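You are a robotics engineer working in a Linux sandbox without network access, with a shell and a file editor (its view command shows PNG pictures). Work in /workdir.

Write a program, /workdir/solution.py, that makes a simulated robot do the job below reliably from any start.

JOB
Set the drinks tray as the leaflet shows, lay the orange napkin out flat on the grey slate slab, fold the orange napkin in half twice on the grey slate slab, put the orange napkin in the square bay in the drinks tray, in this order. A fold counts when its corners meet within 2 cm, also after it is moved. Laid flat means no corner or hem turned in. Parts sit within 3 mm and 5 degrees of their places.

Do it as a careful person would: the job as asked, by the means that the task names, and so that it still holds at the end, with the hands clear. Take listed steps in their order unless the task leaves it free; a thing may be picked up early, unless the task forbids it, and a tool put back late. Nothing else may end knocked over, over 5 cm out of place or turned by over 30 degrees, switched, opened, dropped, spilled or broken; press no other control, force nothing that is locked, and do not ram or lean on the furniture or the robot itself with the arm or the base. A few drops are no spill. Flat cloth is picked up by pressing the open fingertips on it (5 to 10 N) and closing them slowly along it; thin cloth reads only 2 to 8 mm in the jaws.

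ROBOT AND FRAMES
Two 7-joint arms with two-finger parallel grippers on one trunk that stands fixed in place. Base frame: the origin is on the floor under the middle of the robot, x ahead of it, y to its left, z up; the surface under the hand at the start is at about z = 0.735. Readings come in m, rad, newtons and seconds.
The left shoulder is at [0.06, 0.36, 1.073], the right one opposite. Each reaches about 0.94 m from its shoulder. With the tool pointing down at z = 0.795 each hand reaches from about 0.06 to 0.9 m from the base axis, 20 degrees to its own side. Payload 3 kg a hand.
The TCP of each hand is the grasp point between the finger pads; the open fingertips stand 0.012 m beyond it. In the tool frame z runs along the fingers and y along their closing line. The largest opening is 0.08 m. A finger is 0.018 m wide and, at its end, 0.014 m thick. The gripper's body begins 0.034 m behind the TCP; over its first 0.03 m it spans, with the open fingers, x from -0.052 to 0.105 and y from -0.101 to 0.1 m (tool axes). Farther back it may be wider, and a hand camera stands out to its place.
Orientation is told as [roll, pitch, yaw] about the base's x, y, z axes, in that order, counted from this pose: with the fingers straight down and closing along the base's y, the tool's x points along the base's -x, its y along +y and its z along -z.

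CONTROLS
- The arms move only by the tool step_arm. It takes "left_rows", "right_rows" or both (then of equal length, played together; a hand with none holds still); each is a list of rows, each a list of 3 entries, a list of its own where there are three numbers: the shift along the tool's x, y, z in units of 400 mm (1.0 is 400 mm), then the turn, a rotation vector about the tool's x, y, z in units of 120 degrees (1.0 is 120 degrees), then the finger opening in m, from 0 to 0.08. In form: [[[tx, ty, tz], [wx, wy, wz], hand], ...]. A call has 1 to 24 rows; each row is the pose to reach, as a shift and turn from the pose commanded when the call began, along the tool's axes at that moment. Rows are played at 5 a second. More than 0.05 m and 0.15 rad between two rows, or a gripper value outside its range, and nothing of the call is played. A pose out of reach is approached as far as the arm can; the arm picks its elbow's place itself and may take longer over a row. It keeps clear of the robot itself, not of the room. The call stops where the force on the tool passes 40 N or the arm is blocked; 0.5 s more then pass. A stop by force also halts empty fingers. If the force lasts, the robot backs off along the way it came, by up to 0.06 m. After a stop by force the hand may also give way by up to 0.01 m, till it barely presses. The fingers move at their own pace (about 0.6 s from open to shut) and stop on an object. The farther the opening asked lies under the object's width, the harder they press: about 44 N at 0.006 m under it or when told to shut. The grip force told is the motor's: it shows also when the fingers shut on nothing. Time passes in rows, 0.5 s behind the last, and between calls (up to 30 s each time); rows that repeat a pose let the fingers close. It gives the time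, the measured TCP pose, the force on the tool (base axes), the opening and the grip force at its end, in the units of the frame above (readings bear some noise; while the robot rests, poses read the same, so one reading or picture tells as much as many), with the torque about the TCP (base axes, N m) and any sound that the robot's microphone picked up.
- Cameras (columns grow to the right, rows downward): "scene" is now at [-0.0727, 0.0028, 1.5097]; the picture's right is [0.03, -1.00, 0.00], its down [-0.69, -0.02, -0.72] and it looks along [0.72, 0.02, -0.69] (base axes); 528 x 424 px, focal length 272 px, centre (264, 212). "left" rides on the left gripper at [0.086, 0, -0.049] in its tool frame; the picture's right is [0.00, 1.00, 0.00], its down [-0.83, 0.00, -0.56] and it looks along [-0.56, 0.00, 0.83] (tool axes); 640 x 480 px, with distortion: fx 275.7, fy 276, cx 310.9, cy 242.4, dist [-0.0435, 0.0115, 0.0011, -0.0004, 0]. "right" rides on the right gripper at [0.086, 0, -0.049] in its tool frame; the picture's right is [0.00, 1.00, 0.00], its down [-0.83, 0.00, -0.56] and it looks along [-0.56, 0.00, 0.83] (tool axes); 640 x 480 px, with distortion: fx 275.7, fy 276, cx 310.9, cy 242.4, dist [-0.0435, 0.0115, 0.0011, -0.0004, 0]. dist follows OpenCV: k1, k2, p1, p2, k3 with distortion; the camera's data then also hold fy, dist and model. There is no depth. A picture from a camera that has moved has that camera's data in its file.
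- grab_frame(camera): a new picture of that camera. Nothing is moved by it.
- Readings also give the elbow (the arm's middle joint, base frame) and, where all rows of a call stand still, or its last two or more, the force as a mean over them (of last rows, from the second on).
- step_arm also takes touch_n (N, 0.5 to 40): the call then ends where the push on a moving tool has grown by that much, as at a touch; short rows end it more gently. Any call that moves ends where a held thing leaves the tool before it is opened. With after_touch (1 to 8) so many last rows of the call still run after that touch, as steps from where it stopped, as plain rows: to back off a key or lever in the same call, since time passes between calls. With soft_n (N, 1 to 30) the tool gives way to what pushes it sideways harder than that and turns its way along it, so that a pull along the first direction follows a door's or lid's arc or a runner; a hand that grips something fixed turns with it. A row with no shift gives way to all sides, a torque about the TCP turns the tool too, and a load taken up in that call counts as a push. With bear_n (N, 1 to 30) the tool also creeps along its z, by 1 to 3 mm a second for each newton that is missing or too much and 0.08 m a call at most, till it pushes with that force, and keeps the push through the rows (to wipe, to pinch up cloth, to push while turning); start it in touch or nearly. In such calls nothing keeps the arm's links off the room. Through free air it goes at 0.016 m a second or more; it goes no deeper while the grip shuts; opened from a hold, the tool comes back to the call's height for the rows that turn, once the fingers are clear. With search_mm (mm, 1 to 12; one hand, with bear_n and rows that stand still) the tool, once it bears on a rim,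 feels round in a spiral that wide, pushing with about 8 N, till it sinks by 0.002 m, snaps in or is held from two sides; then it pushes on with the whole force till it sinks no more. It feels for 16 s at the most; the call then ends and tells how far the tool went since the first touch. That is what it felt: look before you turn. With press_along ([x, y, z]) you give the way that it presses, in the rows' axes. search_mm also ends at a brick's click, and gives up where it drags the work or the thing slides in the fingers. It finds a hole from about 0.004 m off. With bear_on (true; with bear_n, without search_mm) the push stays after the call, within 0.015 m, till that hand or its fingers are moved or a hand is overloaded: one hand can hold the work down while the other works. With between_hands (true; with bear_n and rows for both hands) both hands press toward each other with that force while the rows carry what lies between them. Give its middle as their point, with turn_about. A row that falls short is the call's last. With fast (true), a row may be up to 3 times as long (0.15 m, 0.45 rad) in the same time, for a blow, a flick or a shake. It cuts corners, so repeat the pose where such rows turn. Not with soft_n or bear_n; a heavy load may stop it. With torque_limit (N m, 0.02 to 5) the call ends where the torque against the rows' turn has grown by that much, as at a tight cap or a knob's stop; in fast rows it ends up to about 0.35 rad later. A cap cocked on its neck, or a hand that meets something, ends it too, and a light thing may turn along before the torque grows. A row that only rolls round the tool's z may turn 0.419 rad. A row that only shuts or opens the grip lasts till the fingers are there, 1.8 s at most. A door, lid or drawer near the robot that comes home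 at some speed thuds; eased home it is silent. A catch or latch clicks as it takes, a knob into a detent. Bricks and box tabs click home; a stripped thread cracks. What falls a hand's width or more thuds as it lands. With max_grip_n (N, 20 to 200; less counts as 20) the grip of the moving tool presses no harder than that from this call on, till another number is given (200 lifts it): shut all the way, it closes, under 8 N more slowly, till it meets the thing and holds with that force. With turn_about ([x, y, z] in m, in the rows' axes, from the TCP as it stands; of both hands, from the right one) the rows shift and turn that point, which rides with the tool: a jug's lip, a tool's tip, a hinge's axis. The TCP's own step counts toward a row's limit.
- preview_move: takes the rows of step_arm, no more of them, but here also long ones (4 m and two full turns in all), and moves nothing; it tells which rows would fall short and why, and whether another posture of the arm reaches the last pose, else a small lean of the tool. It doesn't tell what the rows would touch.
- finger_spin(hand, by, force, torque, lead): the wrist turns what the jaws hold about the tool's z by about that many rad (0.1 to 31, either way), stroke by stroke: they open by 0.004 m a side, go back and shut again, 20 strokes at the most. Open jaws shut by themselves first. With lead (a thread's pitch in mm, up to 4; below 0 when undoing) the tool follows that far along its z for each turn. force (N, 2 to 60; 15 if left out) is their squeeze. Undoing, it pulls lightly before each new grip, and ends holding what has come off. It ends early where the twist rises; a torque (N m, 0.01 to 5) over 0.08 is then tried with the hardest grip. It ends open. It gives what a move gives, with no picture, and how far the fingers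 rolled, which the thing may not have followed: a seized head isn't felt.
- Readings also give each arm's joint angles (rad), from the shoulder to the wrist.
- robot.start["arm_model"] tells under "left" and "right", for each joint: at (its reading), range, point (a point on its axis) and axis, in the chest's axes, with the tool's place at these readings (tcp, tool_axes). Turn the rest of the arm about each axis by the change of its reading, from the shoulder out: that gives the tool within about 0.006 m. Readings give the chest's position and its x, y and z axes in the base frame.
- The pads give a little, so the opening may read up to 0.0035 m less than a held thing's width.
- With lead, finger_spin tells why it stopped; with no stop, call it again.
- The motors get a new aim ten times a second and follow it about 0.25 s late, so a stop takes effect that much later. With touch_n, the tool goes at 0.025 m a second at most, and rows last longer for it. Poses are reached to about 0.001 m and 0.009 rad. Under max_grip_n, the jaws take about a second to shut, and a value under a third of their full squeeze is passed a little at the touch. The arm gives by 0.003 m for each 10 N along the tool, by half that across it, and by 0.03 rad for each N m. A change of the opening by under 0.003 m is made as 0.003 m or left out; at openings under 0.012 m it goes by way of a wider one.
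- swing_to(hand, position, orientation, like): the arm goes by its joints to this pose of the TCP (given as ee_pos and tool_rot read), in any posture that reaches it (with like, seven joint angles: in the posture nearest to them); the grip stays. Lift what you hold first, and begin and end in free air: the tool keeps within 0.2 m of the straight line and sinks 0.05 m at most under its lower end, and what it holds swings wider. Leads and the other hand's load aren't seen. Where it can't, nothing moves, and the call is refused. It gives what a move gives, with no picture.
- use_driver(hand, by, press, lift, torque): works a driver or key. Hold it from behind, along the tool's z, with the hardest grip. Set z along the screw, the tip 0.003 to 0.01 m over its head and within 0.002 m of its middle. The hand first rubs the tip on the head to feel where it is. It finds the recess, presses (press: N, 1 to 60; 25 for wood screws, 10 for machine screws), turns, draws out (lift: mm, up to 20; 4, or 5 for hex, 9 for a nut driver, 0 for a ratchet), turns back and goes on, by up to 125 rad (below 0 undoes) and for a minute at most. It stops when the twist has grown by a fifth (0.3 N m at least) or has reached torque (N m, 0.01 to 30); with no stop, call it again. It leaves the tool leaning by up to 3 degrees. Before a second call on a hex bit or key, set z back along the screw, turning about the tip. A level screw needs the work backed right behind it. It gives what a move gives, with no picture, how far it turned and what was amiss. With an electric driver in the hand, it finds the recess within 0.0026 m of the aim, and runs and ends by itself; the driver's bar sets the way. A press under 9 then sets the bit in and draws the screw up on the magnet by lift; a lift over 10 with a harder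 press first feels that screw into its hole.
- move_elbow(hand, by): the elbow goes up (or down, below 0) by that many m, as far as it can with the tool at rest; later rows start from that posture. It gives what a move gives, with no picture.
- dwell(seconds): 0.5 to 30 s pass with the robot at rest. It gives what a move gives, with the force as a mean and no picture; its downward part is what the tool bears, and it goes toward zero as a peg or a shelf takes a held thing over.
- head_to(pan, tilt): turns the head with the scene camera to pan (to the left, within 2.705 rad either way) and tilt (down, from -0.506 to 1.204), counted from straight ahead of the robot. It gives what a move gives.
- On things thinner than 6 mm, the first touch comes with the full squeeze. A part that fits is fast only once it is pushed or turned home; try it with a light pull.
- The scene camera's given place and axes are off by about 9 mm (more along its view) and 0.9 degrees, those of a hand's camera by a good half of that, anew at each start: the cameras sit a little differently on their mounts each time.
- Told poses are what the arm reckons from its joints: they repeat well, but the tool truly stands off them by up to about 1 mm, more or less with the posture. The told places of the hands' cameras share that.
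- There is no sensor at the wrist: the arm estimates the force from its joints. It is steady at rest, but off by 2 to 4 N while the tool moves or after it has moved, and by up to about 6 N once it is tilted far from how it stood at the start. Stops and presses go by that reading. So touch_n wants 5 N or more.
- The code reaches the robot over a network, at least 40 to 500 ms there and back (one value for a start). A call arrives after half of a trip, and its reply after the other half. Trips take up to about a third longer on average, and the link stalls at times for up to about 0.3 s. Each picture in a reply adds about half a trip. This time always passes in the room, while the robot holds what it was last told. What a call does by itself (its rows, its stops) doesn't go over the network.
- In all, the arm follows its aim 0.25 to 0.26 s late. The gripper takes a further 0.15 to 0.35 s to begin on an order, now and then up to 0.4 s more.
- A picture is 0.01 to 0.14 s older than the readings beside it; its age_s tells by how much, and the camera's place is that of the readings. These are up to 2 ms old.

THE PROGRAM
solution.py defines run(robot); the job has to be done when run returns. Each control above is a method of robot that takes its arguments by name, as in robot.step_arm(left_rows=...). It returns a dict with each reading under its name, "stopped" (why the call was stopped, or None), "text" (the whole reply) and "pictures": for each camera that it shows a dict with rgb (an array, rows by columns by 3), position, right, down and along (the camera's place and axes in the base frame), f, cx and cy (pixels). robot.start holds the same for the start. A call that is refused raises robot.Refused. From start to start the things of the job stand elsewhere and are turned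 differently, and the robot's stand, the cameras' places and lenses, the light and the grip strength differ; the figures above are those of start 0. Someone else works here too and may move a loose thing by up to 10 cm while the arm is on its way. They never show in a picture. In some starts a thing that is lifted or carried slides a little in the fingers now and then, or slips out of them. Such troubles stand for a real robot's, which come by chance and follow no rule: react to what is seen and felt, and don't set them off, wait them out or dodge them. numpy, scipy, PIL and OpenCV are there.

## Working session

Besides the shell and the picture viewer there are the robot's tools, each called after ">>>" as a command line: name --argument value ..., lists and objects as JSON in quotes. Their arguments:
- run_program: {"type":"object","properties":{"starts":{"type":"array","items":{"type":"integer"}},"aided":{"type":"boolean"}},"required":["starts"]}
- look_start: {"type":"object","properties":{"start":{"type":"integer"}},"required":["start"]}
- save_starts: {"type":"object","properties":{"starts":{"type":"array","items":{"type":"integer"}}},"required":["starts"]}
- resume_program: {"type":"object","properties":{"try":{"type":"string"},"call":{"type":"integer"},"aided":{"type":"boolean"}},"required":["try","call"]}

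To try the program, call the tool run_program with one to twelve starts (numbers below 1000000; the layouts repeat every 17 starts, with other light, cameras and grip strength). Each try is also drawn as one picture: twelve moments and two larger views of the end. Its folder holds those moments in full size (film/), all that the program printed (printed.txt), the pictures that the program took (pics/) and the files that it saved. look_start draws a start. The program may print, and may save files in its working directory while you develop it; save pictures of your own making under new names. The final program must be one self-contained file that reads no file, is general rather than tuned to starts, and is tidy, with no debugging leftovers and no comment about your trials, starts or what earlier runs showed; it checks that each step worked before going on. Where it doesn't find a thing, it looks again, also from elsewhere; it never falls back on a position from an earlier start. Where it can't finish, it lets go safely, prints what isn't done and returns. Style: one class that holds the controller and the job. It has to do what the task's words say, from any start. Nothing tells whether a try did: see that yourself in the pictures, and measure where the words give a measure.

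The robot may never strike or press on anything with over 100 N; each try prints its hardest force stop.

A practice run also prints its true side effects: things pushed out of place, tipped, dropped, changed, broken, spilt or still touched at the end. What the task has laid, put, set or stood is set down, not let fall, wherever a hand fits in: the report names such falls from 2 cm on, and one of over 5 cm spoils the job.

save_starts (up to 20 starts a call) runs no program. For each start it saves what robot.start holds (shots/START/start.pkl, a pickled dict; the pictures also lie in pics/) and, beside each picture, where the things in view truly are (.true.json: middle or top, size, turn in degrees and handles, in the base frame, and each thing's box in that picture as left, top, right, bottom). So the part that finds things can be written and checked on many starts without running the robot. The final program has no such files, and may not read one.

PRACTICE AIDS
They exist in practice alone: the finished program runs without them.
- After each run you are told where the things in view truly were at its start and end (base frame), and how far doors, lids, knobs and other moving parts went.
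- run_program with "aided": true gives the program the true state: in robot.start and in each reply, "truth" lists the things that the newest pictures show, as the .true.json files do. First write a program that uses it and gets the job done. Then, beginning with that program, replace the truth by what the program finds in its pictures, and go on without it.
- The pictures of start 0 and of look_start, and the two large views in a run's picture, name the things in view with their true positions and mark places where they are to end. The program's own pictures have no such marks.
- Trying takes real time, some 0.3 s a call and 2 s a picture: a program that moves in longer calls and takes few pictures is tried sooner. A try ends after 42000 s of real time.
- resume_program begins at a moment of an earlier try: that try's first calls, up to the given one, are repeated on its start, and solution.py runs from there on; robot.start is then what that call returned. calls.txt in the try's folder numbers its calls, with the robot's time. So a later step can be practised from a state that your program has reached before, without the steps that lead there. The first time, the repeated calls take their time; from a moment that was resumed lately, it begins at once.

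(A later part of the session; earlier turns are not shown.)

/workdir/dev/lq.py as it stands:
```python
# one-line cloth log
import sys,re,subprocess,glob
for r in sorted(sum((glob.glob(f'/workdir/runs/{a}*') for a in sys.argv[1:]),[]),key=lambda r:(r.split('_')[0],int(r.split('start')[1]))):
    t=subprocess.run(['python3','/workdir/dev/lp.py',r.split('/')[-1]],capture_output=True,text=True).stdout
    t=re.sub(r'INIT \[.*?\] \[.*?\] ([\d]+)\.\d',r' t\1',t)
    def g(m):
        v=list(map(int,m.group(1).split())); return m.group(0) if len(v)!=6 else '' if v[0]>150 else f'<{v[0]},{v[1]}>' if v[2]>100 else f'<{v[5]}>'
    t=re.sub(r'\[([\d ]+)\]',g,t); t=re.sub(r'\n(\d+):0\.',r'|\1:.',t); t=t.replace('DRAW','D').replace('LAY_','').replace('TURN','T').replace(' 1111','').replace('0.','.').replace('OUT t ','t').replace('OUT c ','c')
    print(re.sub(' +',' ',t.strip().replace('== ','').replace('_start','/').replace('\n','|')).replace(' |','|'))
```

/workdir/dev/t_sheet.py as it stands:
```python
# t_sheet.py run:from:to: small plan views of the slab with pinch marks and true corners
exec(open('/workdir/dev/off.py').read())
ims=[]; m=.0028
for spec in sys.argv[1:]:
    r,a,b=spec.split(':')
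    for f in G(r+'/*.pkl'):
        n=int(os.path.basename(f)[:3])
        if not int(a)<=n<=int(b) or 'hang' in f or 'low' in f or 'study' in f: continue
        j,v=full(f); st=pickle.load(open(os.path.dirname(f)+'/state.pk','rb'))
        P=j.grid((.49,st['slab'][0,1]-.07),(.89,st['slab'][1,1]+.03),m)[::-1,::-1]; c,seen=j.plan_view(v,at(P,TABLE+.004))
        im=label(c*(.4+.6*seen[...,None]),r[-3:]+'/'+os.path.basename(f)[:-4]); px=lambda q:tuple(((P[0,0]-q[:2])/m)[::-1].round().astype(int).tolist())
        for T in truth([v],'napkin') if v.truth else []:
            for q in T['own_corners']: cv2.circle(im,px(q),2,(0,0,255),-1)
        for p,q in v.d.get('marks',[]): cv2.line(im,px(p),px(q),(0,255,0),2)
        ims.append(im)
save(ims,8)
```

```bash
cd /workdir; cat dev/p5_plan.py; cat dev/p6_tray.py
```

```text
    # ------------------------------------------------------ reach and clearance

    def wrist(self, hand, positions, axes):
        """Where the wrist is for these poses of the tool, with the arm as little stretched as can be."""
        along = axes[..., 2]
        flange = positions - WRIST_BACK * along
        home = at(self.shoulder[hand] - flange, 0.0)
        return flange + WRIST_ASIDE * unit(home - np.sum(home * along, axis=-1)[..., None] * along)

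    def spare_reach(self, hand, positions, axes):
        return ARM_LENGTH - length(self.wrist(hand, positions, axes) - self.shoulder[hand])

    def within_reach(self, hand, position, axes):
        short = max(0.0, 0.002 - self.spare_reach(hand, position, axes))
        return position + short * unit(at(self.shoulder[hand] - position, 0.0)), axes

    def easy_yaw(self, hand, position):
        """The yaw at which the last joint is in the middle of its range."""
        return bearing(position - self.shoulder[hand]) - SIDE[hand] * np.pi / 4

    def surface_points(self, part):
        profile = PROFILES[part.kind]
        levels = np.union1d(profile[:, 1], np.arange(0, profile[-1, 1], 0.012))
        circle = heading(np.linspace(0, 2 * np.pi, 16, endpoint=False))
        return self.to_room(part, np.concatenate([at(np.interp(z, profile[:, 1], profile[:, 0]) * circle, z) for z in levels]))

    def obstacles(self, leave_out=None):
        deck = self.grid(-TRAY_HALF, TRAY_HALF + 0.002, 0.017)
        deck = at(self.on_tray(deck[np.any(np.abs(deck - BAY_MIDDLE) > BAY_HALF - 0.002, axis=-1)]), TRAY_TOP)
        corners = np.array([(1, 1), (-1, 1), (-1, -1), (1, -1), (1, 1)])
        walls = [at(self.on_tray(middle + half * np.linspace(corners[:-1], corners[1:], count).reshape(-1, 2)), TRAY_TOP)
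                 for middle, half, count in ((0.0, TRAY_HALF, 40), (BAY_MIDDLE, BAY_HALF, 20))]
        return np.concatenate([deck, *walls, self.leaflet, self.heap] + [self.surface_points(p) for p in self.parts if p is not leave_out])

    def clearance(self, hand, positions, axes, opening, points):
        """For each of the tool's poses, the gap between the hand and the table or the nearest point."""
        points = points[length(points - positions.mean(axis=0)) < 0.33]
        points = np.vstack([points, [[9.0, 9.0, 9.0]]]).astype(np.float32)
        x, y, z = np.moveaxis((points - positions[:, None].astype(np.float32)) @ axes.astype(np.float32), -1, 0)

        def outside(*gaps):
            depth = np.minimum(np.max(gaps, axis=0).min(axis=1), 0)
            return np.sqrt(sum(np.maximum(gap, 0) ** 2 for gap in gaps).min(axis=1)) + depth

        def beyond(value, low, high):
            return np.abs(value - float(low + high) / 2) - float(high - low) / 2

        gaps = [outside(*(beyond(v, a, b) for v, a, b in zip((x, y, z), low, high))) for low, high in HAND_BOXES]
        gaps += [outside(np.hypot(x, y) - radius, beyond(z, low, high)) for radius, low, high in HAND_DRUMS]
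        thickness = 0.015 + 0.012 * ramp(-z, 0.008, 0.022)
        gaps.append(1.6 * outside(np.abs(x) - 0.01, np.abs(np.abs(y) - (opening + thickness) / 2) - thickness / 2, beyond(z, -0.035, 0.012)))
        wrist = self.wrist(hand, positions, axes)
        for back in (0.0, 0.08, 0.16):
            joint = wrist + back * unit(self.shoulder[hand] - wrist)
            gaps += [length(points - joint[:, None]).min(axis=1) - 0.075, joint[:, 2] - 0.06 - TABLE]
        gaps.append(positions[:, 2] + (axes[:, 2] @ HAND_CORNERS.T).min(axis=1) - TABLE)
        return np.min(gaps, axis=0)

    def lean_and_twist(self, hand, position, axes):
        """The tool's lean as a rotation vector, and its yaw counted within the range of the last joint."""
        lean = swing(-UP, axes[..., 2])
        yaw = bearing(-(rotation(-lean) @ axes)[..., 0])
        easy = self.easy_yaw(hand, position)
        return lean, easy + wrap(yaw - easy)

    def sweep(self, hand, start, end, count):
        """Poses from start to end that take the wrist the way round that it can go."""
        (lean0, yaw0), (lean1, yaw1) = self.lean_and_twist(hand, *start), self.lean_and_twist(hand, *end)
        return [self.within_reach(hand, start[0] + (end[0] - start[0]) * s,
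                                  rotation(lean0 + (lean1 - lean0) * s) @ attitude(yaw0 + (yaw1 - yaw0) * s))
                for s in np.linspace(0, 1, count)]

    def travel(self, hand, position, axes, opening=None):
        """Rise as little as clears everything on the way, go over and sink to the pose."""
        position, (here, facing) = np.asarray(position, float), self.pose(hand)
        points = self.obstacles()
        lowest = max(here[2], position[2])
        for height in np.arange(lowest, max(lowest, 1.06) + 0.001, 0.015):
            route = self.sweep(hand, (at(here, height), facing), (at(position, height), axes), 16)
            if all(self.passes(hand, pose, points) for pose in route):
                break
        rise = self.line(self.pose(hand), route[0], self.rows_needed(self.pose(hand), route[0], 0.03), self.opening[hand])
        opening = self.opening[hand] if opening is None else opening
        rows = sum(max(length(b[0] - a[0]) / 0.04, length(turn_between(a[1], b[1])) / 0.13) for a, b in zip(route, route[1:]))
        over = [(*pose, opening) for pose in self.sweep(hand, route[0], route[-1], int(rows) + 2)]
        sink = self.line(route[-1], (position, axes), self.rows_needed(route[-1], (position, axes), 0.025), opening)
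        return self.play({hand: rise + over + over[-1:] + sink})

    def passes(self, hand, pose, points):
        if self.held[hand]:
            load = self.surface_points(self.carried(hand, pose))
            centre = load.mean(axis=0)
            under = length((points - centre)[:, :2]) < length((load - centre)[:, :2]).max() + 0.015
            if points[under, 2].max(initial=TABLE) + 0.012 > load[:, 2].min():
                return False
        return self.clearance(hand, pose[0][None], pose[1][None], 0.07, points)[0] > 0.018

    def swing_arm(self, hand, position, axes, posture=None):
        """Go by the joints to this pose, in the posture nearest to a given one; False if the arm cannot."""
        options = {"like": list(posture)} if posture else {}
        angles = Rotation.from_matrix(axes @ FINGERS_DOWN).as_euler("xyz")
        try:
            self.state.update(self.robot.swing_to(hand=hand, position=position.tolist(), orientation=angles.tolist(), **options))
        except self.robot.Refused:
            return False
        return True

    def park(self, hand):
        """Bring a hand out of the way, and its arm back to an easy posture."""
        rest = np.array([0.38, SIDE[hand] * 0.56, 1.03])
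        axes = attitude(self.easy_yaw(hand, rest))
        if length(self.pose(hand)[0] - rest) > 0.02:
            self.travel(hand, rest, axes)
        x, _, z = self.pose(hand)[0]
        if z > TABLE + (0.08 if x < 0.52 else 0.2) and np.abs(np.subtract(self.state[hand + "_joint angles"], REST_POSTURE)).max() > 0.5:
            if not self.swing_arm(hand, rest, axes, REST_POSTURE) and self.swing_arm(hand, rest, axes):
                self.swing_arm(hand, rest, axes, REST_POSTURE)

    def make_room_for(self, hand):
        self.park(OTHER[hand])
        joints = self.state[hand + "_joint angles"]
        if (abs(joints[2]) > 1.0 or abs(joints[4]) > 2.0) and not self.held[hand] and hand not in self.pinching:
            self.park(hand)

    def inspect(self, point, count=3, distance=0.25):
        """Pictures of a point from sides as different as one hand can get to."""
        hand = "left" if point[1] > 0.03 else "right"
        pitches, yaws = (angles.ravel() for angles in np.meshgrid([0.9, 0.6, 0.3, 0.1, -0.1], YAWS[::2]))
        axes = Rotation.from_euler("yz", np.c_[pitches, yaws]).as_matrix() @ FINGERS_DOWN
        positions, gazes = point - axes @ (EYE + distance * GAZE), axes @ GAZE
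        twist = np.abs(self.lean_and_twist(hand, positions, axes)[1] - self.easy_yaw(hand, positions))
        room = self.clearance(hand, positions, axes, 0.08, self.obstacles())
        merit = np.minimum(20 * self.spare_reach(hand, positions, axes), 0) - 10 * (twist > 2.7) - 10 * (room < 0.02) - 0.02 * twist
        self.make_room_for(hand)
        views, apart = [], 2.0 - gazes[:, 2]
        for _ in range(count):
            best = np.argmax(merit + apart)
            apart = np.minimum(apart, length(gazes - gazes[best]))
            self.travel(hand, positions[best], axes[best], 0.08)
            views.append(self.look(hand))
        return views

    # ----------------------------------------------------------- taking stock

    def tour(self, hand):
        """Pictures of the tray and the table round it from this hand's side."""
        self.make_room_for(hand)
        views = []
        for x, y, z, yaw, pitch in TOURS[hand] if self.mount[hand].any() else CLOSE_LOOKS[hand] + TOURS[hand]:
            self.travel(hand, (x, self.tray[1] + y, z + 0.08 * bool(self.held[hand])), attitude(yaw, pitch), None if self.held[hand] else 0.08)
            views.append(self.look(hand))
        return views

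    def locate_tray(self, views):
        """Find the tray in one hand's pictures and, the first time, the mount of that hand's camera from it."""
        hand = views[0].camera
        mount = self.mount[hand]
        calibrate = None if mount.any() else hand
        rough = self.spot_tray(views, None if calibrate else self.tray)
        flipped = np.append(self.on_tray(2 * BAY_MIDDLE, rough), rough[2] + np.pi)
        fits = []
        for guess in (self.tray, rough, flipped) if calibrate else (self.tray, rough):
            self.tray, self.mount[hand] = guess, mount
            self.follow_tray()
            fits.append((np.median(self.fit_tray(views, (18, 10, 5), calibrate)), self.tray, self.mount[hand]))
        _, self.tray, self.mount[hand] = max(fits, key=lambda fit: fit[0])
        for view in views:
            self.mask_fingers(view)
        found = np.median(self.fit_tray(views, (3, 2), calibrate)) > 0.5
        self.follow_tray()
        if not found:
            self.mount[hand] = mount
        elif calibrate:
            self.balance_colours(views)
        return found

    def find_tray(self, hand):
        """The pictures of a tour that shows the tray; the head looks for it anew if a tour does not."""
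        for _ in range(3):
            views = self.tour(hand)
            if self.locate_tray(views):
                return views[-len(TOURS[hand]):]
            self.park(hand)
            self.tray = self.spot_tray([self.look("scene")])
            self.follow_tray()
        raise Unfinished("the tray is not found")

    def survey(self):
        """Find the tray, the leaflet, the parts that sit in their places and the loose ones."""
        self.parts = [part for part in self.parts if part.seat is not None]
        views = self.find_tray("left") + self.find_tray("right")
        self.find_leaflet(views)
        self.find_heap(views)
        seated = [goal for goal in self.goals() if self.sits_well(views, goal)]
        self.parts = [goal for goal in self.goals() if any(top.seat == goal.seat and top.foot[2] >= goal.foot[2] for top in seated)]
        for kind in COUNTS:
            if self.missing(kind):
                self.parts += self.detect(views, kind, self.missing(kind))
        for kind in BLOBS:
            for point in self.blobs(views, kind, self.missing(kind) + 2) if self.missing(kind) else ():
                part = self.fit_tumbled(self.inspect(point), kind, point)
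                least = 0.33 if np.any(length((self.heap - point)[:, :2]) < 0.02) else 0.15
                new = all(length(self.middle(part) - self.middle(other)) > 0.02 for other in self.of_kind(kind))
                if new and part.quality > 0.5 and part.quality * part.vote > least:
                    self.parts.append(part)
                if not self.missing(kind):
                    break

    def missing(self, kind):
        return COUNTS[kind] - len(self.of_kind(kind))

    def of_kind(self, kind):
        return [part for part in self.parts if part.kind == kind]

    def follow_tray(self):
        for part in self.parts:
            if part.seat is not None:
                part.foot[:2] = self.on_tray(part.seat)

    # ---------------------------------------------------------- choosing grips

    @staticmethod
    def grip_poses(part, pitches, yaws):
        """The tool's poses for grips on the part with these angles to its axis."""
        pitches, yaws = (angles.ravel() for angles in np.meshgrid(pitches, yaws, indexing="ij"))
        slant = np.minimum(np.abs(pitches), 1.3)
        heights = GRIPS[part.kind][0] + 0.012 * np.cos(slant) + 0.009 * np.sin(slant)
        axes = rotation(swing(UP, part.axis)) @ Rotation.from_euler("yz", np.c_[pitches, yaws]).as_matrix() @ FINGERS_DOWN
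        short = 0.004 * ramp(slant, 0.4, 0.7)
        return part.foot + (heights - short * np.cos(slant))[:, None] * part.axis - short[:, None] * axes[..., 2], axes

    def grip_costs(self, hand, part, spread):
        """For each pitch and yaw, how cramped and awkward a grip on the part is."""
        positions, axes = self.grip_poses(part, PITCHES, YAWS)
        opening = GRIPS[part.kind][1] + spread
        lean, twist = self.lean_and_twist(hand, positions, axes)
        twist = np.abs(twist - self.easy_yaw(hand, positions))
        spare = np.minimum(self.spare_reach(hand, positions, axes), self.spare_reach(hand, positions + 0.06 * UP, axes))
        tips = positions[:, 2] - np.abs(axes[:, 2]) @ [0.009, opening / 2 + 0.014, 0.012]
        possible = (spare > 0.003) & (spare < 0.5) & (twist < 2.7) & (length(lean) < 1.3)
        possible &= (tips > self.surface_points(part)[:, 2].min() + 0.001) & (SIDE[hand] * positions[:, 1] > -0.24)
        costs = np.full(len(positions), np.inf)
        if possible.any():
            room = self.clearance(hand, positions[possible], axes[possible], opening, self.obstacles(part))
            grazing_view = ramp((axes @ GAZE)[:, 2], -0.8, -0.45)
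            awkward = 0.8 * length(lean) ** 2 + 0.5 * grazing_view + 0.4 * ramp(spare, 0.02, 0.0) + 0.3 * ramp(twist, 2.3, 2.7) + 0.02 * twist
            costs[possible] = 8 * np.exp(-room / 0.005) + awkward[possible]
        return costs.reshape(len(PITCHES), len(YAWS))

    def plan_move(self, part, goal, known):
        """The cheapest hand, pitch and yaws to take the part and put it at the goal."""
        plans = []
        for hand in HANDS:
            for end in (part, goal):
                if (hand, id(end)) not in known:
                    known[hand, id(end)] = self.grip_costs(hand, end, 0.016 if end.seat is None else 0.008)
            wheeling = 0.2 * np.abs(np.sin(PITCHES))[:, None, None] * wrap(YAWS[:, None] - YAWS) ** 2 * (part.axis @ goal.axis > 0.99)
            total = known[hand, id(part)][:, :, None] + known[hand, id(goal)][:, None, :] + wheeling
< truncated lines 259-260 >
...t=part, goal=goal, pitch=PITCHES[pitch], take=YAWS[take], put=YAWS[put]))
        return min(plans, key=lambda plan: plan.cost)

    def halfway_spots(self, part, margin):
        """Free places in front of the tray and in its bay where the part can be put down, the roomiest first."""
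        places = self.grid((0.55, self.tray[1] - 0.2), (0.82, 0.14), 0.01).reshape(-1, 2)
        inside = self.in_tray(places)
        in_bay = np.all(np.abs(inside - BAY_MIDDLE) < BAY_HALF - margin, axis=1)
        others = np.concatenate([self.heap] + [self.surface_points(other) for other in self.parts if other is not part])[:, :2]
        room = length(places[:, None] - others).min(axis=1)
        score = np.where((room > margin) & (in_bay | (np.abs(inside[:, 1]) > TRAY_HALF[1] + margin)), np.minimum(room, margin + 0.03), -1.0)
        score -= 0.05 * length(places - [0.6, 0.0])
        spots = []
        while score.max() > 0 and len(spots) < 3:
            best = score.argmax()
            spots.append(at(places[best], TRAY_FLOOR if in_bay[best] else TABLE))
            score[length(places - places[best]) < 0.08] = -1.0
        return spots

    def plan_step(self, candidates, goal):
        """The move to the goal or, where new grips on the way are easier, the first move of that way."""
        known = {}
        direct = min((self.plan_move(part, goal, known) for part in candidates), key=lambda plan: (plan.cost, -plan.part.axis[2]))
        part, ways = direct.part, [(direct.cost, direct)]
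        if direct.cost > 3.5:
            radius, height = PROFILES[part.kind].max(axis=0)
            standing = [self.part(part.kind, spot) for spot in self.halfway_spots(part, 0.04)]
            lying = [self.part(part.kind, spot + radius * UP - axis * height / 2, axis)
                     for spot in (self.halfway_spots(part, max(0.04, height / 2 + 0.01)) if part.axis[2] < 0.8 else ())
                     for axis in at(heading(YAWS[::6]), 0.0)]
            everything, self.parts = self.parts, [other for other in self.parts if other is not part]
            onward = [(0.0, goal)]
            for stops in (standing, lying):
                may_roll = [stop.axis[2] < 0.5 and stop.foot[2] < TRAY_FLOOR + radius - 0.001 for stop in stops]
                onward += [(2 * risk + min(rest + self.plan_move(stop, then, known).cost for rest, then in onward), stop)
                           for risk, stop in zip(may_roll, stops)]
            ways = [(rest + plan.cost, plan) for rest, stop in onward for plan in [self.plan_move(part, stop, known)]]
            self.parts = everything
        cost, plan = min(ways, key=lambda way: way[0])
        plan.total = cost
        return plan

    # --------------------------------------------------------- setting the tray

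    def carried(self, hand, pose=None):
        """The held part as it is in the room when the tool has this pose."""
        position, axes = pose or self.pose(hand)
        held = self.held[hand]
        return self.part(held.kind, position + axes @ held.foot, axes @ held.axis)

    def note_held(self, hand, part):
        position, axes = self.pose(hand)
        self.held[hand] = self.part(part.kind, (part.foot - position) @ axes, part.axis @ axes)

    def see_again(self, hand, part, span, doubt=0.0):
        """Correct a loose part's place from a new picture, less so in depth where that is in doubt; False if it is not there."""
        upright = part.axis[2] > 0.95
        freedoms = SLIDING if upright else np.vstack([SLIDING, self.pivoting(part, self.middle(part), UP)])
        hidden = PROFILES["ring"][-1, 1] if part.kind == "stopper" and upright else 0.0
        seen = self.fit_part([self.look(hand)], part, span, freedoms, hidden)
        if seen.quality > 0.45:
            ahead = unit(at(np.cross(self.pose(hand)[1][:, 1], UP), 0.0))
            part.foot, part.axis = seen.foot - doubt * upright * ((seen.foot - part.foot) @ ahead) * ahead, seen.axis
        return seen.quality > 0.45

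    def take(self, plan):
        """Grip the part; False if it is not there."""
        hand, part, width = plan.hand, plan.part, GRIPS[plan.part.kind][1]

        def grip():
            return [pose[0] for pose in self.grip_poses(part, plan.pitch, plan.take)]

        self.make_room_for(hand)
        above = self.surface_points(part)[:, 2].max() + 0.03
        if self.travel(hand, at(grip()[0], above), grip()[1], width + 0.016) or not self.see_again(hand, part, 0.007):
            return False
        self.move(hand, at(grip()[0], above), grip()[1])
        self.move(hand, *grip(), step=0.005, touch_n=7)
        if self.pose(hand)[0][2] > grip()[0][2] + 0.004 or not self.see_again(hand, part, 0.004, 0.6):
            return False
        self.move(hand, *grip())
        self.fingers(hand, [width + 0.008, width + 0.002, width - 0.004, 0.0])
        if abs(self.width(hand) - width) > 0.007:
            self.fingers(hand, [width + 0.016])
            return False
        self.parts = [other for other in self.parts if other is not part]
        self.see_again(hand, part, 0.003, 0.8)
        self.note_held(hand, part)
        return True

    def holds(self, hand):
        return self.width(hand) > GRIPS[self.held[hand].kind][1] / 2

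    def bring(self, hand, position, axes):
        """Travel with the held part; False if it is lost on the way or the hand does not get there."""
        for _ in range(3):
            if self.travel(hand, position, axes):
                self.fingers(hand, [0.0] * 2)
            if not self.holds(hand) or length(self.pose(hand)[0] - position) < 0.015:
                return self.holds(hand)
        return False

    def check_held(self, view, hidden=0.0):
        """Follow the held part if it has clearly slid or turned between the pads."""
        part, (position, axes) = self.carried(view.camera), view.tool
        freedoms = np.vstack([axes.T[::2] @ FLOATING, self.pivoting(part, position, axes[:, 1])])
        still = self.fit_part([view], part, 0.0005, axes.T[1:2] @ FLOATING, hidden)
        moved = max((self.fit_part([view], part, span, freedoms, hidden) for span in (0.003, 0.007, 0.012)), key=lambda fit: fit.quality)
        if moved.quality > max(0.55, still.quality + 0.2):
            self.note_held(view.camera, moved)

    def pose_for(self, hand, goal, axes):
        """The tool's pose near these axes that brings the held part to the goal."""
        held = self.held[hand]
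        axes = rotation(swing(axes @ held.axis, goal.axis)) @ axes
        return goal.foot - axes @ held.foot, axes

    def aim_at_seat(self, view, goal):
        """Correct the goal from a picture taken over it; False if the tray is not where it was."""
        self.paint_part(view, view.free, self.carried(view.camera), 0, 0.003)
        before = self.tray
        if self.fit_tray([view], (6, 3, 2))[0] < 0.4:
            self.tray = before
            return False
        self.follow_tray()
        goal.foot[:2] = self.on_tray(goal.seat)
        return True

    def put(self, plan):
        """Set the held part down at the plan's goal; False if it is lost or does not go in."""
        hand, goal = plan.hand, plan.goal
        depth = CLOSES[goal.kind][1] if goal.kind in CLOSES else TRAY_TOP - TRAY_FLOOR
        axes = self.grip_poses(goal, plan.pitch, plan.put)[1][0]
        for reach in (4, 6, 9):
            position, axes = self.pose_for(hand, goal, axes)
            if not self.bring(hand, position + (depth + 0.02) * UP, axes):
                return False
            view = self.look(hand)
            self.check_held(view)
            if goal.seat is not None and not self.aim_at_seat(view, goal):
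                self.find_tray(hand)
                goal.foot[:2] = self.on_tray(goal.seat)
                if not self.bring(hand, self.pose_for(hand, goal, axes)[0] + (depth + 0.02) * UP, axes):
                    return False
            position, axes = self.pose_for(hand, goal, axes)
            self.move(hand, position + (depth + 0.005) * UP, axes, step=0.01)
            self.move(hand, position + (depth + 0.003) * UP, axes)
            self.move(hand, position - 0.006 * UP, axes, step=0.003, touch_n=6)
            if self.holds(hand) and goal.seat is not None and self.pose(hand)[0][2] > position[2] + 0.0015:
                self.feel_for_seat(hand, goal, reach)
                self.check_held(self.look(hand), depth)
            if not self.holds(hand):
                return False
            if self.middle(self.carried(hand))[2] < self.middle(goal)[2] + min(0.005, depth / 2):
                self.let_go(hand, goal)
                return True
        return False

    def feel_for_seat(self, hand, goal, reach):
        """Search round with the held part; as long as that stays on the rim, it slides up in the fingers as they sink."""
        before = self.carried(hand)
        found = self.fingers(hand, [0.0] * 3, bear_n=8, search_mm=reach, press_along=(-UP @ self.pose(hand)[1]).tolist())
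        if not found and goal.kind not in CLOSES and before.foot[2] > goal.foot[2] + 0.005:
            self.note_held(hand, self.part(goal.kind, at(self.carried(hand).foot, TRAY_TOP), before.axis))

    def let_go(self, hand, part):
        self.fingers(hand, [GRIPS[part.kind][1] + 0.008] * 2)
        self.held[hand] = None
        self.parts.append(part)
        self.move(hand, self.pose(hand)[0] + 0.04 * UP, step=0.02)

    def sits_well(self, views, part):
        depth = CLOSES[part.kind][1] if part.kind in CLOSES else TRAY_TOP - TRAY_FLOOR
        views = [view for view in views if self.in_sight(view, self.project(view, self.middle(part)[None]), self.unhidden(view, part))[0]]
        if not views or self.colour_vote(views, part) < 0.25:
            return False
        fits = [self.fit_part([view], part, 0.003, SLIDING, depth + 0.001) for view in views]
        return np.median([fit.quality for fit in fits]) > 0.55 and length(np.median([fit.foot for fit in fits], axis=0) - part.foot) < 0.0036

    def confirm(self, plan):
        """See that a part just let go sits in its place, pressing a closure home if it stands proud."""
        hand, part = plan.hand, plan.goal
        if self.sits_well([self.look(hand)], part):
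            return True
        if part.kind in CLOSES:
            axes = self.pose(hand)[1]
            top = part.foot + PROFILES[part.kind][-1, 1] * UP - 0.012 * axes[:, 2]
            self.move(hand, top + 0.025 * UP, axes, 0.0)
            self.move(hand, top - 0.01 * UP, step=0.003, touch_n=15)
            self.move(hand, top + 0.03 * UP, step=0.02)
        views = self.inspect(self.middle(part), 2)
        self.fit_tray(views)
        self.follow_tray()
        if not self.sits_well(views, part):
            part.seat = None
        return part.seat is not None

    def goals(self):
        """The parts as the leaflet shows them, in its order."""
        goals = []
        for closure, (base, depth) in CLOSES.items():
            for kind, rise in ((base, 0.0), (closure, PROFILES[base][-1, 1] - depth)):
                goals.append(self.part(kind, at(self.on_tray(SEATS[base][0]), TRAY_FLOOR + rise), seat=SEATS[base][0]))
        far_first = sorted(SEATS["glass"], key=lambda seat: seat[0] / 2 - self.on_tray(seat)[0])
        return goals + [self.part("glass", at(self.on_tray(seat), TRAY_FLOOR), seat=seat) for seat in far_first]

    def open_goals(self):
        return [goal for goal in self.goals() if all(part.seat != goal.seat for part in self.of_kind(goal.kind))]

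    def seat_part(self, goal):
        """Bring a part to its seat; False if it is not found, is lost or does not sit well."""
        for _ in range(5):
            goal.foot[:2] = self.on_tray(goal.seat)
            candidates = [part for part in self.of_kind(goal.kind) if part.seat is None]
            candidates = [part for part in candidates if np.all(np.abs(self.in_tray(part.foot)) < TRAY_HALF)] or candidates
            for part in candidates:
                if length(part.foot - goal.foot) < 0.003 and part.axis[2] > 0.995:
                    part.foot, part.axis, part.seat = goal.foot, UP, goal.seat
                    return True
            plan = self.plan_step(candidates, goal) if candidates else None
            if not plan or (plan.cost > 4.5 and self.draw_clear(plan.part)):
                return False
            if plan.total > 60:
                raise Unfinished(f"the hands cannot get at the {goal.kind}")
            if not self.take(plan):
                return False
            if not self.put(plan):
                self.put_back(plan)
                return False
            if plan.goal is goal:
                return self.confirm(plan)
        return False

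    def draw_clear(self, part):
        """Slide a fallen part away from what it has rolled against, with the fingertips astride its top; False if that is not done."""
        body, middle, radius = self.surface_points(part), self.middle(part), PROFILES[part.kind][:, 0].max()
        others = self.obstacles(part)
        others = others[length(others[:, None] - body).min(axis=1) < 0.022]
        if part.axis[2] > 0.8 or not len(others) or body[:, 2].min() > TRAY_FLOOR + 0.005:
            return False
        spots = middle[:2] + [[0.0], [0.035]] * unit(middle[:2] - others[:, :2].mean(axis=0))
        for hand, yaw in itertools.product(sorted(HANDS, key=lambda hand: -SIDE[hand] * middle[1]), (0.0, np.pi)):
            route = [self.footing(hand, spot, [bearing(part.axis) + yaw], radius, np.ptp(body[:, 2])) for spot in spots]
            if all(axes is not None for axes in route):
                self.make_room_for(hand)
                self.travel(hand, at(middle, body[:, 2].max() + 0.03), route[0], radius)
                self.move(hand, middle, step=0.004, touch_n=6)
                self.move(hand, at(spots[1], self.pose(hand)[0][2]), step=0.004, bear_n=4, press_along=(-UP @ route[0]).tolist())
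                self.move(hand, self.pose(hand)[0] + 0.04 * UP, step=0.005)
                return True
        return False

    def put_back(self, plan):
        """Return a part that would not go in to where it was taken from."""
        plan.goal, plan.put = plan.part, plan.take
        if self.holds(plan.hand) and not self.put(plan) and self.holds(plan.hand):
            raise Unfinished(f"the {plan.part.kind} cannot be set down")
        self.held[plan.hand] = None

    def set_tray(self):
        """Fill the seats, taking stock anew after anything unforeseen and at the end."""
        self.tray = self.spot_tray([self.view_of("scene", self.robot.start["pictures"]["scene"])])
        self.survey()
        for _ in range(10):
            for goal in self.open_goals():
                if not self.seat_part(goal):
                    break
            self.survey()
            if not self.open_goals():
                return
        raise Unfinished("the tray lacks its " + ", ".join(goal.kind for goal in self.open_goals()))
```

```bash
cd /workdir; python3 dev/t_sheet.py 041_start129:117:156 2>&1 | tail -3; python3 dev/lq.py 041_start129 | cut -c1-2500
```

```text
041/129 t421|80:.31 0001 OPEN p2.6 t224~0 p2.0 S228 L.70 c211~0 p2.0 S216 H.48 H.50 H.47 H.47 L.90 !r(arm)|90:.85 0010 D|91:.94 D|92:.95 1011 WIPE|93:.95 FOLD D|94:.96|99:.51 <7,7> T|100:.51 <6,7>|101:.5 <7,7> FOLD D|102:.5 <6,8>|107:.26 <17> MIS stow|108:.26 OPEN p2.0 t199~4 p3.6 t331~5 p9.2 S338 L.49 c197~0 p2.0 S213 H.73 L.70|117:.73 1011 D|118:.95 1011 WIPE|119:.95 1011 TAKE p2.0 p2.0 S232 H.79 L.72|124:.75 1011 D|125:.95 1011 WIPE|126:.95 1011 TAKE p2.0 p2.0 S232 H.78 L.73|131:.74 1011 D|132:.96 1011 WIPE|133:.96 1011 OPEN p2.0 t305~2 p2.0 S315 L.67 c234~0 p2.0 S235 H.75 L.70|140:.73 1011 D|141:.95 1001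 WIPE|142:.96 1011 TAKE p2.0 p2.0 S235 H.78 L.72|147:.73 1011 D|148:.95 1011 WIPE|149:.95 1011 TAKE p2.0 p2.0 S235 H.79 L.72|154:.74 1011 D|155:.96 1011 WIPE|156:.96 1011 OPEN p2.3 t281~2 p.0 p2.3 S303 L.56 c196~1 p2.3 S197 H.53 H.51 H.53 H.54 L.92 !r(arm)|167:.86 1011 D|168:.9 1011 WIPE|169:.9 1011 TAKE p2.3 p5.6 S205 H.69 L.68|174:.7 1011 D|175:.93 1011 WIPE Not done: lay the napkin out flat, fold the napkin twice, put the napkin in the bay (the napkin does not lie flat) END
```

View /workdir/v/a.png

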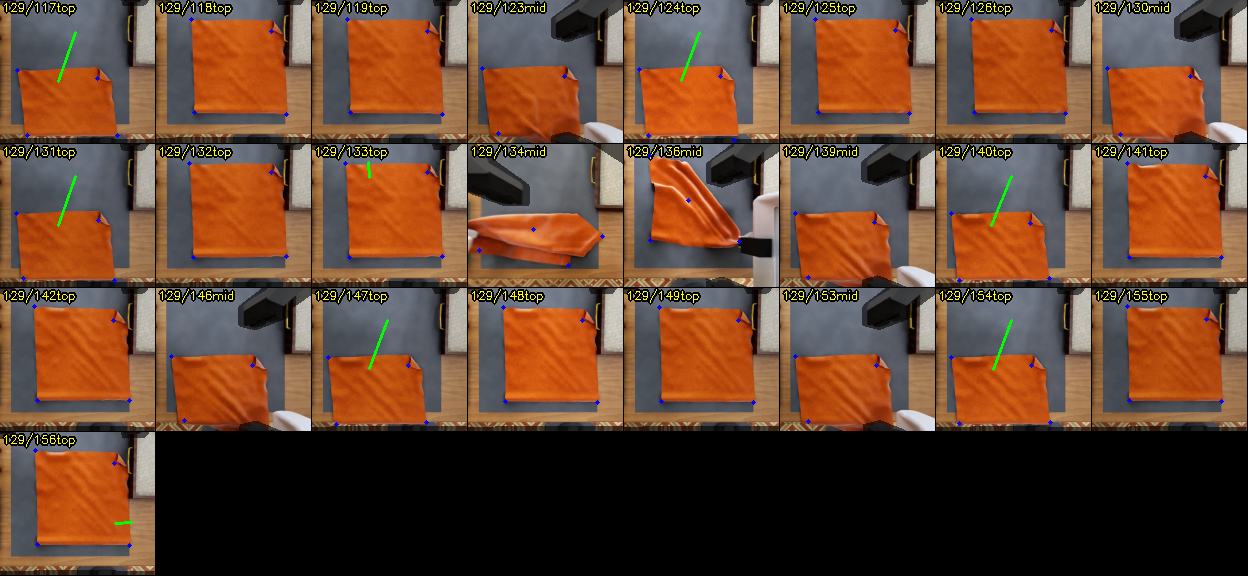

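```bash
cd /workdir; grep -n -A4 "DO wipe_corners" runs/041_start129/log.txt | cut -c1-170 | head -40; grep -n -A3 "DO wipe_corners" runs/041_start121/log.txt | cut -c1-170 | head -30; grep INIT runs/041_start129/log.txt runs/041_start121/log.txt
```

```text
208:DO wipe_corners 92 582.9
209-SHOT 93 top 584.8 open 0.95 top 0.749 [[574, 167, 13], [582, 406, 6], [844, 410, 1], [835, 154, 1]] sides [262. 239. 262. 256.]
210-NAP 1.01 [1 1 1 1] [262 253 259 250]
211-DO fold 93 584.8
212-DO draw_hem 93 584.8
--
310:DO wipe_corners 118 1053.2
311-SHOT 119 top 1055.1 open 0.95 top 0.749 [[835, 410, 1], [573, 402, 1], [569, 142, 2], [802, 186, 14]] sides [227. 262. 260. 237.]
312-NAP 1.00 [1 0 1 1] [263 230 260 260]
313-DO take_near_corners 119 1055.1
314-SHOT 120 low 1068.9 open 0.95 top 0.749 [[835, 410, 1], [573, 402, 1], [569, 142, 2], [802, 186, 14]] sides [227. 262. 260. 237.]
--
334:DO wipe_corners 125 1151.2
335-SHOT 126 top 1153.2 open 0.95 top 0.75 [[835, 410, 2], [574, 400, 1], [572, 145, 6], [805, 185, 15]] sides [227. 261. 255. 237.]
336-NAP 1.01 [1 0 1 1] [264 233 260 258]
337-DO take_near_corners 126 1153.2
338-SHOT 127 low 1166.7 open 0.95 top 0.75 [[835, 410, 2], [574, 400, 1], [572, 145, 6], [805, 185, 15]] sides [227. 261. 255. 237.]
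--
356:DO wipe_corners 132 1240.5
357-SHOT 133 top 1242.5 open 0.96 top 0.755 [[834, 414, 2], [572, 404, 1], [573, 144, 2], [808, 186, 20]] sides [230. 262. 260. 239.]
358-NAP 1.02 [1 0 1 1] [259 236 262 262]
359-DO open_out 133 1242.5
360-  !left [ 0.8 -0.5 13.9] 1252.8 2047.3 [0.8173, 0.3481, 0.7489] [0.004, -0.005, -1.527] [2.2, -0.5, -0.5] 0.0436 0.1 stopped in row 6 (left hand): the force on the to
--
387:DO wipe_corners 141 1389.0
388-SHOT 142 top 1407.2 open 0.96 top 0.747 [[838, 412, 2], [574, 405, 1], [573, 147, 1], [797, 190, 12]] sides [226. 264. 258. 228.]
389-NAP 1.00 [1 0 1 1] [257 230 262 260]
390-DO take_near_corners 142 1407.2
391-SHOT 143 low 1421.0 open 0.96 top 0.747 [[838, 412, 2], [574, 405, 1], [573, 147, 1], [797, 190, 12]] sides [226. 264. 258. 228.]
--
411:DO wipe_corners 148 1502.5
412-SHOT 149 top 1504.5 open 0.95 top 0.751 [[835, 409, 1], [571, 404, 1], [569, 145, 1], [799, 187, 16]] sides [225. 264. 259. 234.]
413-NAP 1.00 [1 0 1 1] [256 232 262 261]
414-DO take_near_corners 149 1504.5
415-SHOT 150 low 1518.2 open 0.95 top 0.751 [[835, 409, 1], [571, 404, 1], [569, 145, 1], [799, 187, 16]] sides [225. 264. 259. 234.]
--
433:DO wipe_corners 155 1592.1
434-SHOT 156 top 1594.0 open 0.96 top 0.751 [[836, 410, 2], [573, 405, 1], [572, 146, 1], [802, 187, 16]] sides [226. 263. 259. 234.]
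435-NAP 1.01 [1 0 1 1] [259 233 261 260]
436-DO open_out 156 1594.0
247:DO wipe_corners 102 929.7
248-SHOT 103 top 931.8 open 0.97 top 0.747 [[575, 110, 1], [816, 126, 9], [832, 379, 12], [575, 369, 4]] sides [259. 242. 254. 257.]
249-NAP 1.03 [1 0 1 1] [255 256 262 260]
250-DO take_near_corners 103 931.8
--
269:DO wipe_corners 109 1021.4
270-SHOT 110 top 1023.5 open 0.97 top 0.747 [[573, 108, 1], [817, 124, 9], [832, 376, 12], [573, 368, 1]] sides [260. 245. 252. 259.]
271-NAP 1.03 [1 0 1 1] [258 255 263 260]
272-DO take_near_corners 110 1023.5
--
291:DO wipe_corners 116 1112.3
292-SHOT 117 top 1114.5 open 0.98 top 0.747 [[573, 110, 1], [817, 125, 9], [831, 379, 12], [572, 372, 3]] sides [262. 245. 254. 259.]
293-NAP 1.04 [1 0 1 1] [258 256 262 262]
294-DO fold 117 1114.5
--
383:DO wipe_corners 140 1567.5
384-SHOT 141 top 1593.5 open 0.82 top 0.763 [[752, 84, 11], [563, 81, 4], [543, 323, 1], [799, 323, 1]] sides [244. 189. 243. 256.]
385-NAP 0.89 [1 0 1 1] [236 217 252 244]
386-DO take_near_corners 141 1593.5
--
406:DO wipe_corners 147 1683.5
407-SHOT 148 top 1708.2 open 0.84 top 0.764 [[761, 94, 11], [556, 79, 2], [539, 321, 1], [794, 334, 1]] sides [242. 206. 243. 255.]
408-NAP 0.89 [0 0 1 1] [242 217 251 237]
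409-DO open_out 148 1708.2
--
490:DO wipe_corners 171 2150.0
491-SHOT 172 top 2168.5 open 0.97 top 0.753 [[577, 384, 18], [831, 398, 8], [830, 136, 1], [577, 129, 1]] sides [256. 255. 262. 253.]
492-NAP 1.03 [1 1 1 1] [248 264 262 263]
493-DO draw_hem 172 2168.5
runs/041_start129/log.txt:INIT [0.539  0.1461 0.898  0.4781] [0.7185 0.3227] 421.5
runs/041_start121/log.txt:INIT [0.5395 0.0969 0.898  0.4289] [0.7187 0.2629] 499.7
```

```bash
cd /workdir; python3 dev/lq.py 041 | cut -c1-700
```

```text
041/118 t508|99:.3 0001 OPEN p2.2 t254~0 p1.8 S289 L.73 c221~0 p1.8 S226 H.86 L.69|106:.73 D|107:.96 FOLD D|108:.96|113:.49 <6,9> T|114:.5 <7,8>|115:.49 <7,9> FOLD D|116:.5 <8,8>|121:.26 1101 <13> MIS stow|122:.26 1101 OPEN p2.2 t282~4 p2.2 S299 L.77 c230~0 p2.2 S234 H.83 L.69|129:.74 D|130:.96 FOLD D|131:.94 !r(lost)|136:.5 <10,14> T|137:.5 <10,14>|138:.49 <10,14> FOLD D|139:.5 1110 <11,15>|144:.26 <6> STOW T|145:.26 <5> D|146:.26 <7> <7> END
041/119 t536|85:.31 0001 OPEN p1.7 t286~1 p1.8 S323 L.70 c241~0 p1.8 S236 H.84 L.75|92:.79 D|93:.97 FOLD D|94:.97|99:.5 <8,10> T|100:.5 <8,9>|101:.5 <8,9> FOLD D|102:.51 <8,9>|107:.26 <10> MIS stow|108:.26 OPEN p1.8 t294~2 !r(lost) p1.8 S321 L.68 c234~1 p1.8 S227 H.70 L.70|115:.74 D|116:.93 D|117:.95 D|118:.93 D|119:.96 D|120:.93 TAKE p1.8 p2.1 S227 H.87 L.75|125:.79 D|126:.99 FOLD D|127:.97|132:.53 <5,10> T|133:.51 <5,10>|134:.52 <5,10> FOLD D|135:.53 1110 <5,16>|140:.26 <16> STOW T|141:.27 <15>|142:.26 <15> D|143:.27 <19> 0111 <16> END
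041/120 t459|80:.28 0001 OPEN p2.2 t274~1 p1.9 S302 L.78 c227~1 p1.7 S231 H.86 L.75|87:.76 D|88:.96 FOLD D|89:.94|94:.49 <5,11> T|95:.49 <4,11>|96:.49 <4,11> FOLD D|97:.5 0111 <4,11>|102:.27 1101 <14> MIS stow|103:.27 1101 OPEN p2.0 t279~2 p2.2 S310 L.83 c229~0 p2.2 S234 H.88 L.71|110:.73 D|111:.96 FOLD D|112:.94 MIS right scoop>pinches|114:.89 D|115:.96 D|116:.95|121:.5 <9,10> T|122:.5 <10,10>|123:.49 <9,11> FOLD D|124:.5 <10,11>|129:.26 <13> STOW T|130:.26 <12> D|131:.26 <14> <12> END
041/121 t499|79:.3 0010 OPEN p2.2 t294~2 p2.2 S315 L.77 c230~0 p2.2 S236 H.87 L.73|86:.75 D|87:.98 FOLD D|88:.96|93:.48 1011 <37,54> MIS fold>folded|94:.48 1011 OPEN p2.0 t278~1 p1.6 S300 L.46 c221~1 p1.8 S233 H.88 L.71|101:.74 1011 D|102:.97 1011 WIPE|103:.97 1011 TAKE p2.2 p1.8 S235 H.86 L.73|108:.75 1011 D|109:.97 1011 WIPE|110:.97 1011 TAKE p2.2 p1.8 S236 H.93 L.75|115:.76 1011 D|116:.98 1011 WIPE|117:.98 1011 FOLD D|118:.96 1011|123:.49 1011 <7,24> MIS fold>folded|124:.49 1011 OPEN p2.0 t261~21 p2.2 S311 L.44 c175~2 p2.2 S210 H.64 L.56|131:.57 1011 D|132:.8 0111 OPEN p2.2 t283~13 p2.2 S313 L.77 c220~1 p2.2 S225 H.78 L.61|139:.62 0011 D|140:.84 0011 WIPE|141:.82 1011 TAKE p9.4 p2.2 S211 
041/122
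041/123 t424|79:.4 1010 OPEN p2.0 t276~23 p2.0 S295 L.38 c154~0 p2.0 t307~9 p2.4 S337 L.50 c179~2 p2.4 S193 H.25 H.26 H.26 H.26 L.47 !r(arm)|93:.44 0110 OPEN p2.7 t213~6 p2.4 t290~10 p1.2 S331 L.52 c204~1 p2.0 S222 H.59 L.61|102:.66 D|103:.96 1101 WIPE|104:.97 FOLD D|105:.94|110:.51 <8,15> T|111:.5 <8,15>|112:.51 <8,16> FOLD D|113:.49 1110 <7,26>|118:.27 1011 <19> MIS stow|119:.27 1011 OPEN p.0 MIS left pinch>pinch>pinches|120:.27 1011 OPEN p2.0 t136~115 p2.0 t247~9 p1.7 S278 L.56 c140~16 p1.7 t238~95 p2.0 S241 L.67 c138~43 p1.9 t235~12 p2.0 S273 L.39 c191~4 p2.0 S200 H.55 H.54 H.54 H.55 L.84 !r(arm)|140:.83 0010 D|141:.83 0111 WIPE|142:.84 0110 OPEN p2.7 t242~0 p2.0 S280 L.45 c157~65 p9.9 t
041/124 t529|89:.25 0001 OPEN p.6 t285~1 p2.1 S305 L.76 c238~0 p2.1 S235 H.87 L.70|96:.74 D|97:.97 FOLD D|98:.94|103:.5 <7,15> T|104:.49 <7,15>|105:.49 <7,15> FOLD D|106:.5 <7,15>|111:.26 <17> MIS stow|112:.26 OPEN p1.9 t291~4 p2.1 S313 L.50 c193~0 p2.1 S234 H.88 L.70|119:.75 D|120:.97 FOLD D|121:.93|126:.48 <13,25> T|127:.49 <14,25>|128:.49 <14,24> FOLD D|129:.5 1110 <14,31>|134:.26 <15> STOW T|135:.26 <16>|136:.27 <15> D|137:.27 <16> <13> END
041/125
041/126 t390|79:.26 0001 OPEN p2.5 t282~3 p2.2 S308 L.77 c228~0 p1.6 S233 H.72 L.72|86:.77 D|87:.97 FOLD D|88:.95|93:.49 <5,9> T|94:.49 <5,9>|95:.49 <4,9> FOLD D|96:.5 <3,9>|101:.26 <10> MIS stow|102:.26 OPEN p2.0 t273~5 p1.8 S318 L.56 c179~0 p2.0 S226 H.61 L.52|109:.57 1011 D|110:.75 0011 OPEN p2.0 t275~21 t279~16 p2.1 S302 L.60 c183~3 p2.2 S196 H.64 L.52|118:.57 1011 D|119:.75 0011 OPEN p2.1 t296~6 p2.1 S311 L.60 c210~11 p2.2 S226 H.73 L.67|126:.72 D|127:.95 1101 WIPE|128:.96 FOLD D|129:.94|134:.5 <14,24> T|135:.5 <13,25>|136:.49 <14,24> FOLD D|137:.51 0111 <13,27> MIS slide_out|138:.51 0111 <13,27> D|139:.5 <14,25> D|140:.51 0111 <14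,32>|145:.28 1101 <32> MIS fold>folded|146:.28 1101 OPEN
041/127 t605|100:.33 0101 OPEN p2.4 t249~13 p1.6 S302 L.65 c200~0 p2.0 S229 H.80 L.75|107:.76 D|108:.96 FOLD D|109:.96|114:.5 <1,10> T|115:.49 <2,10>|116:.5 <2,10> FOLD D|117:.5 <3,9>|122:.26 1101 <10> MIS stow|123:.26 1101 OPEN p2.0 t247~1 p2.0 S266 L.67 c236~0 p2.0 S236 H.83 L.72|130:.74 D|131:.96 FOLD D|132:.93|137:.5 <9,10> T|138:.49 <8,10>|139:.49 <8,10> FOLD D|140:.5 1110 <7,23>|145:.26 <11> STOW T|146:.27 <13> D|147:.26 <12> <15> END
041/128 t810|129:.4 1010 OPEN p2.3 t279~2 p2.1 S311 L.80 c234~0 p2.1 S236 H.80 L.68|136:.71 D|137:.95 FOLD D|138:.93|143:.5 <10,22> T|144:.5 <11,23>|145:.5 <10,22> FOLD D|146:.51 <12,22>|151:.26 1101 <36> MIS stow|152:.26 1101 OPEN p2.1 t227~7 p2.3 S262 L.46 c172~1 p1.8 t336~2 p2.1 S338 L.54 c240~0 p1.8 S233 H.84 L.72|163:.76 D|164:.98 FOLD D|165:.96|170:.49 <16,18> T|171:.49 <16,17>|172:.48 <17,18> FOLD D|173:.48 <14,17>|178:.26 <16> STOW T|179:.27 <16>|180:.27 <16> D|181:.27 <25> <18> END
041/129 t421|80:.31 0001 OPEN p2.6 t224~0 p2.0 S228 L.70 c211~0 p2.0 S216 H.48 H.50 H.47 H.47 L.90 !r(arm)|90:.85 0010 D|91:.94 D|92:.95 1011 WIPE|93:.95 FOLD D|94:.96|99:.51 <7,7> T|100:.51 <6,7>|101:.5 <7,7> FOLD D|102:.5 <6,8>|107:.26 <17> MIS stow|108:.26 OPEN p2.0 t199~4 p3.6 t331~5 p9.2 S338 L.49 c197~0 p2.0 S213 H.73 L.70|117:.73 1011 D|118:.95 1011 WIPE|119:.95 1011 TAKE p2.0 p2.0 S232 H.79 L.72|124:.75 1011 D|125:.95 1011 WIPE|126:.95 1011 TAKE p2.0 p2.0 S232 H.78 L.73|131:.74 1011 D|132:.96 1011 WIPE|133:.96 1011 OPEN p2.0 t305~2 p2.0 S315 L.67 c234~0 p2.0 S235 H.75 L.70|140:.73 1011 D|141:.95 1001 WIPE|142:.96 1011 TAKE p2.0 p2.0 S235 H.78 L.72|147:.73 1011 D|148:.95 1011 WIPE|149
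```

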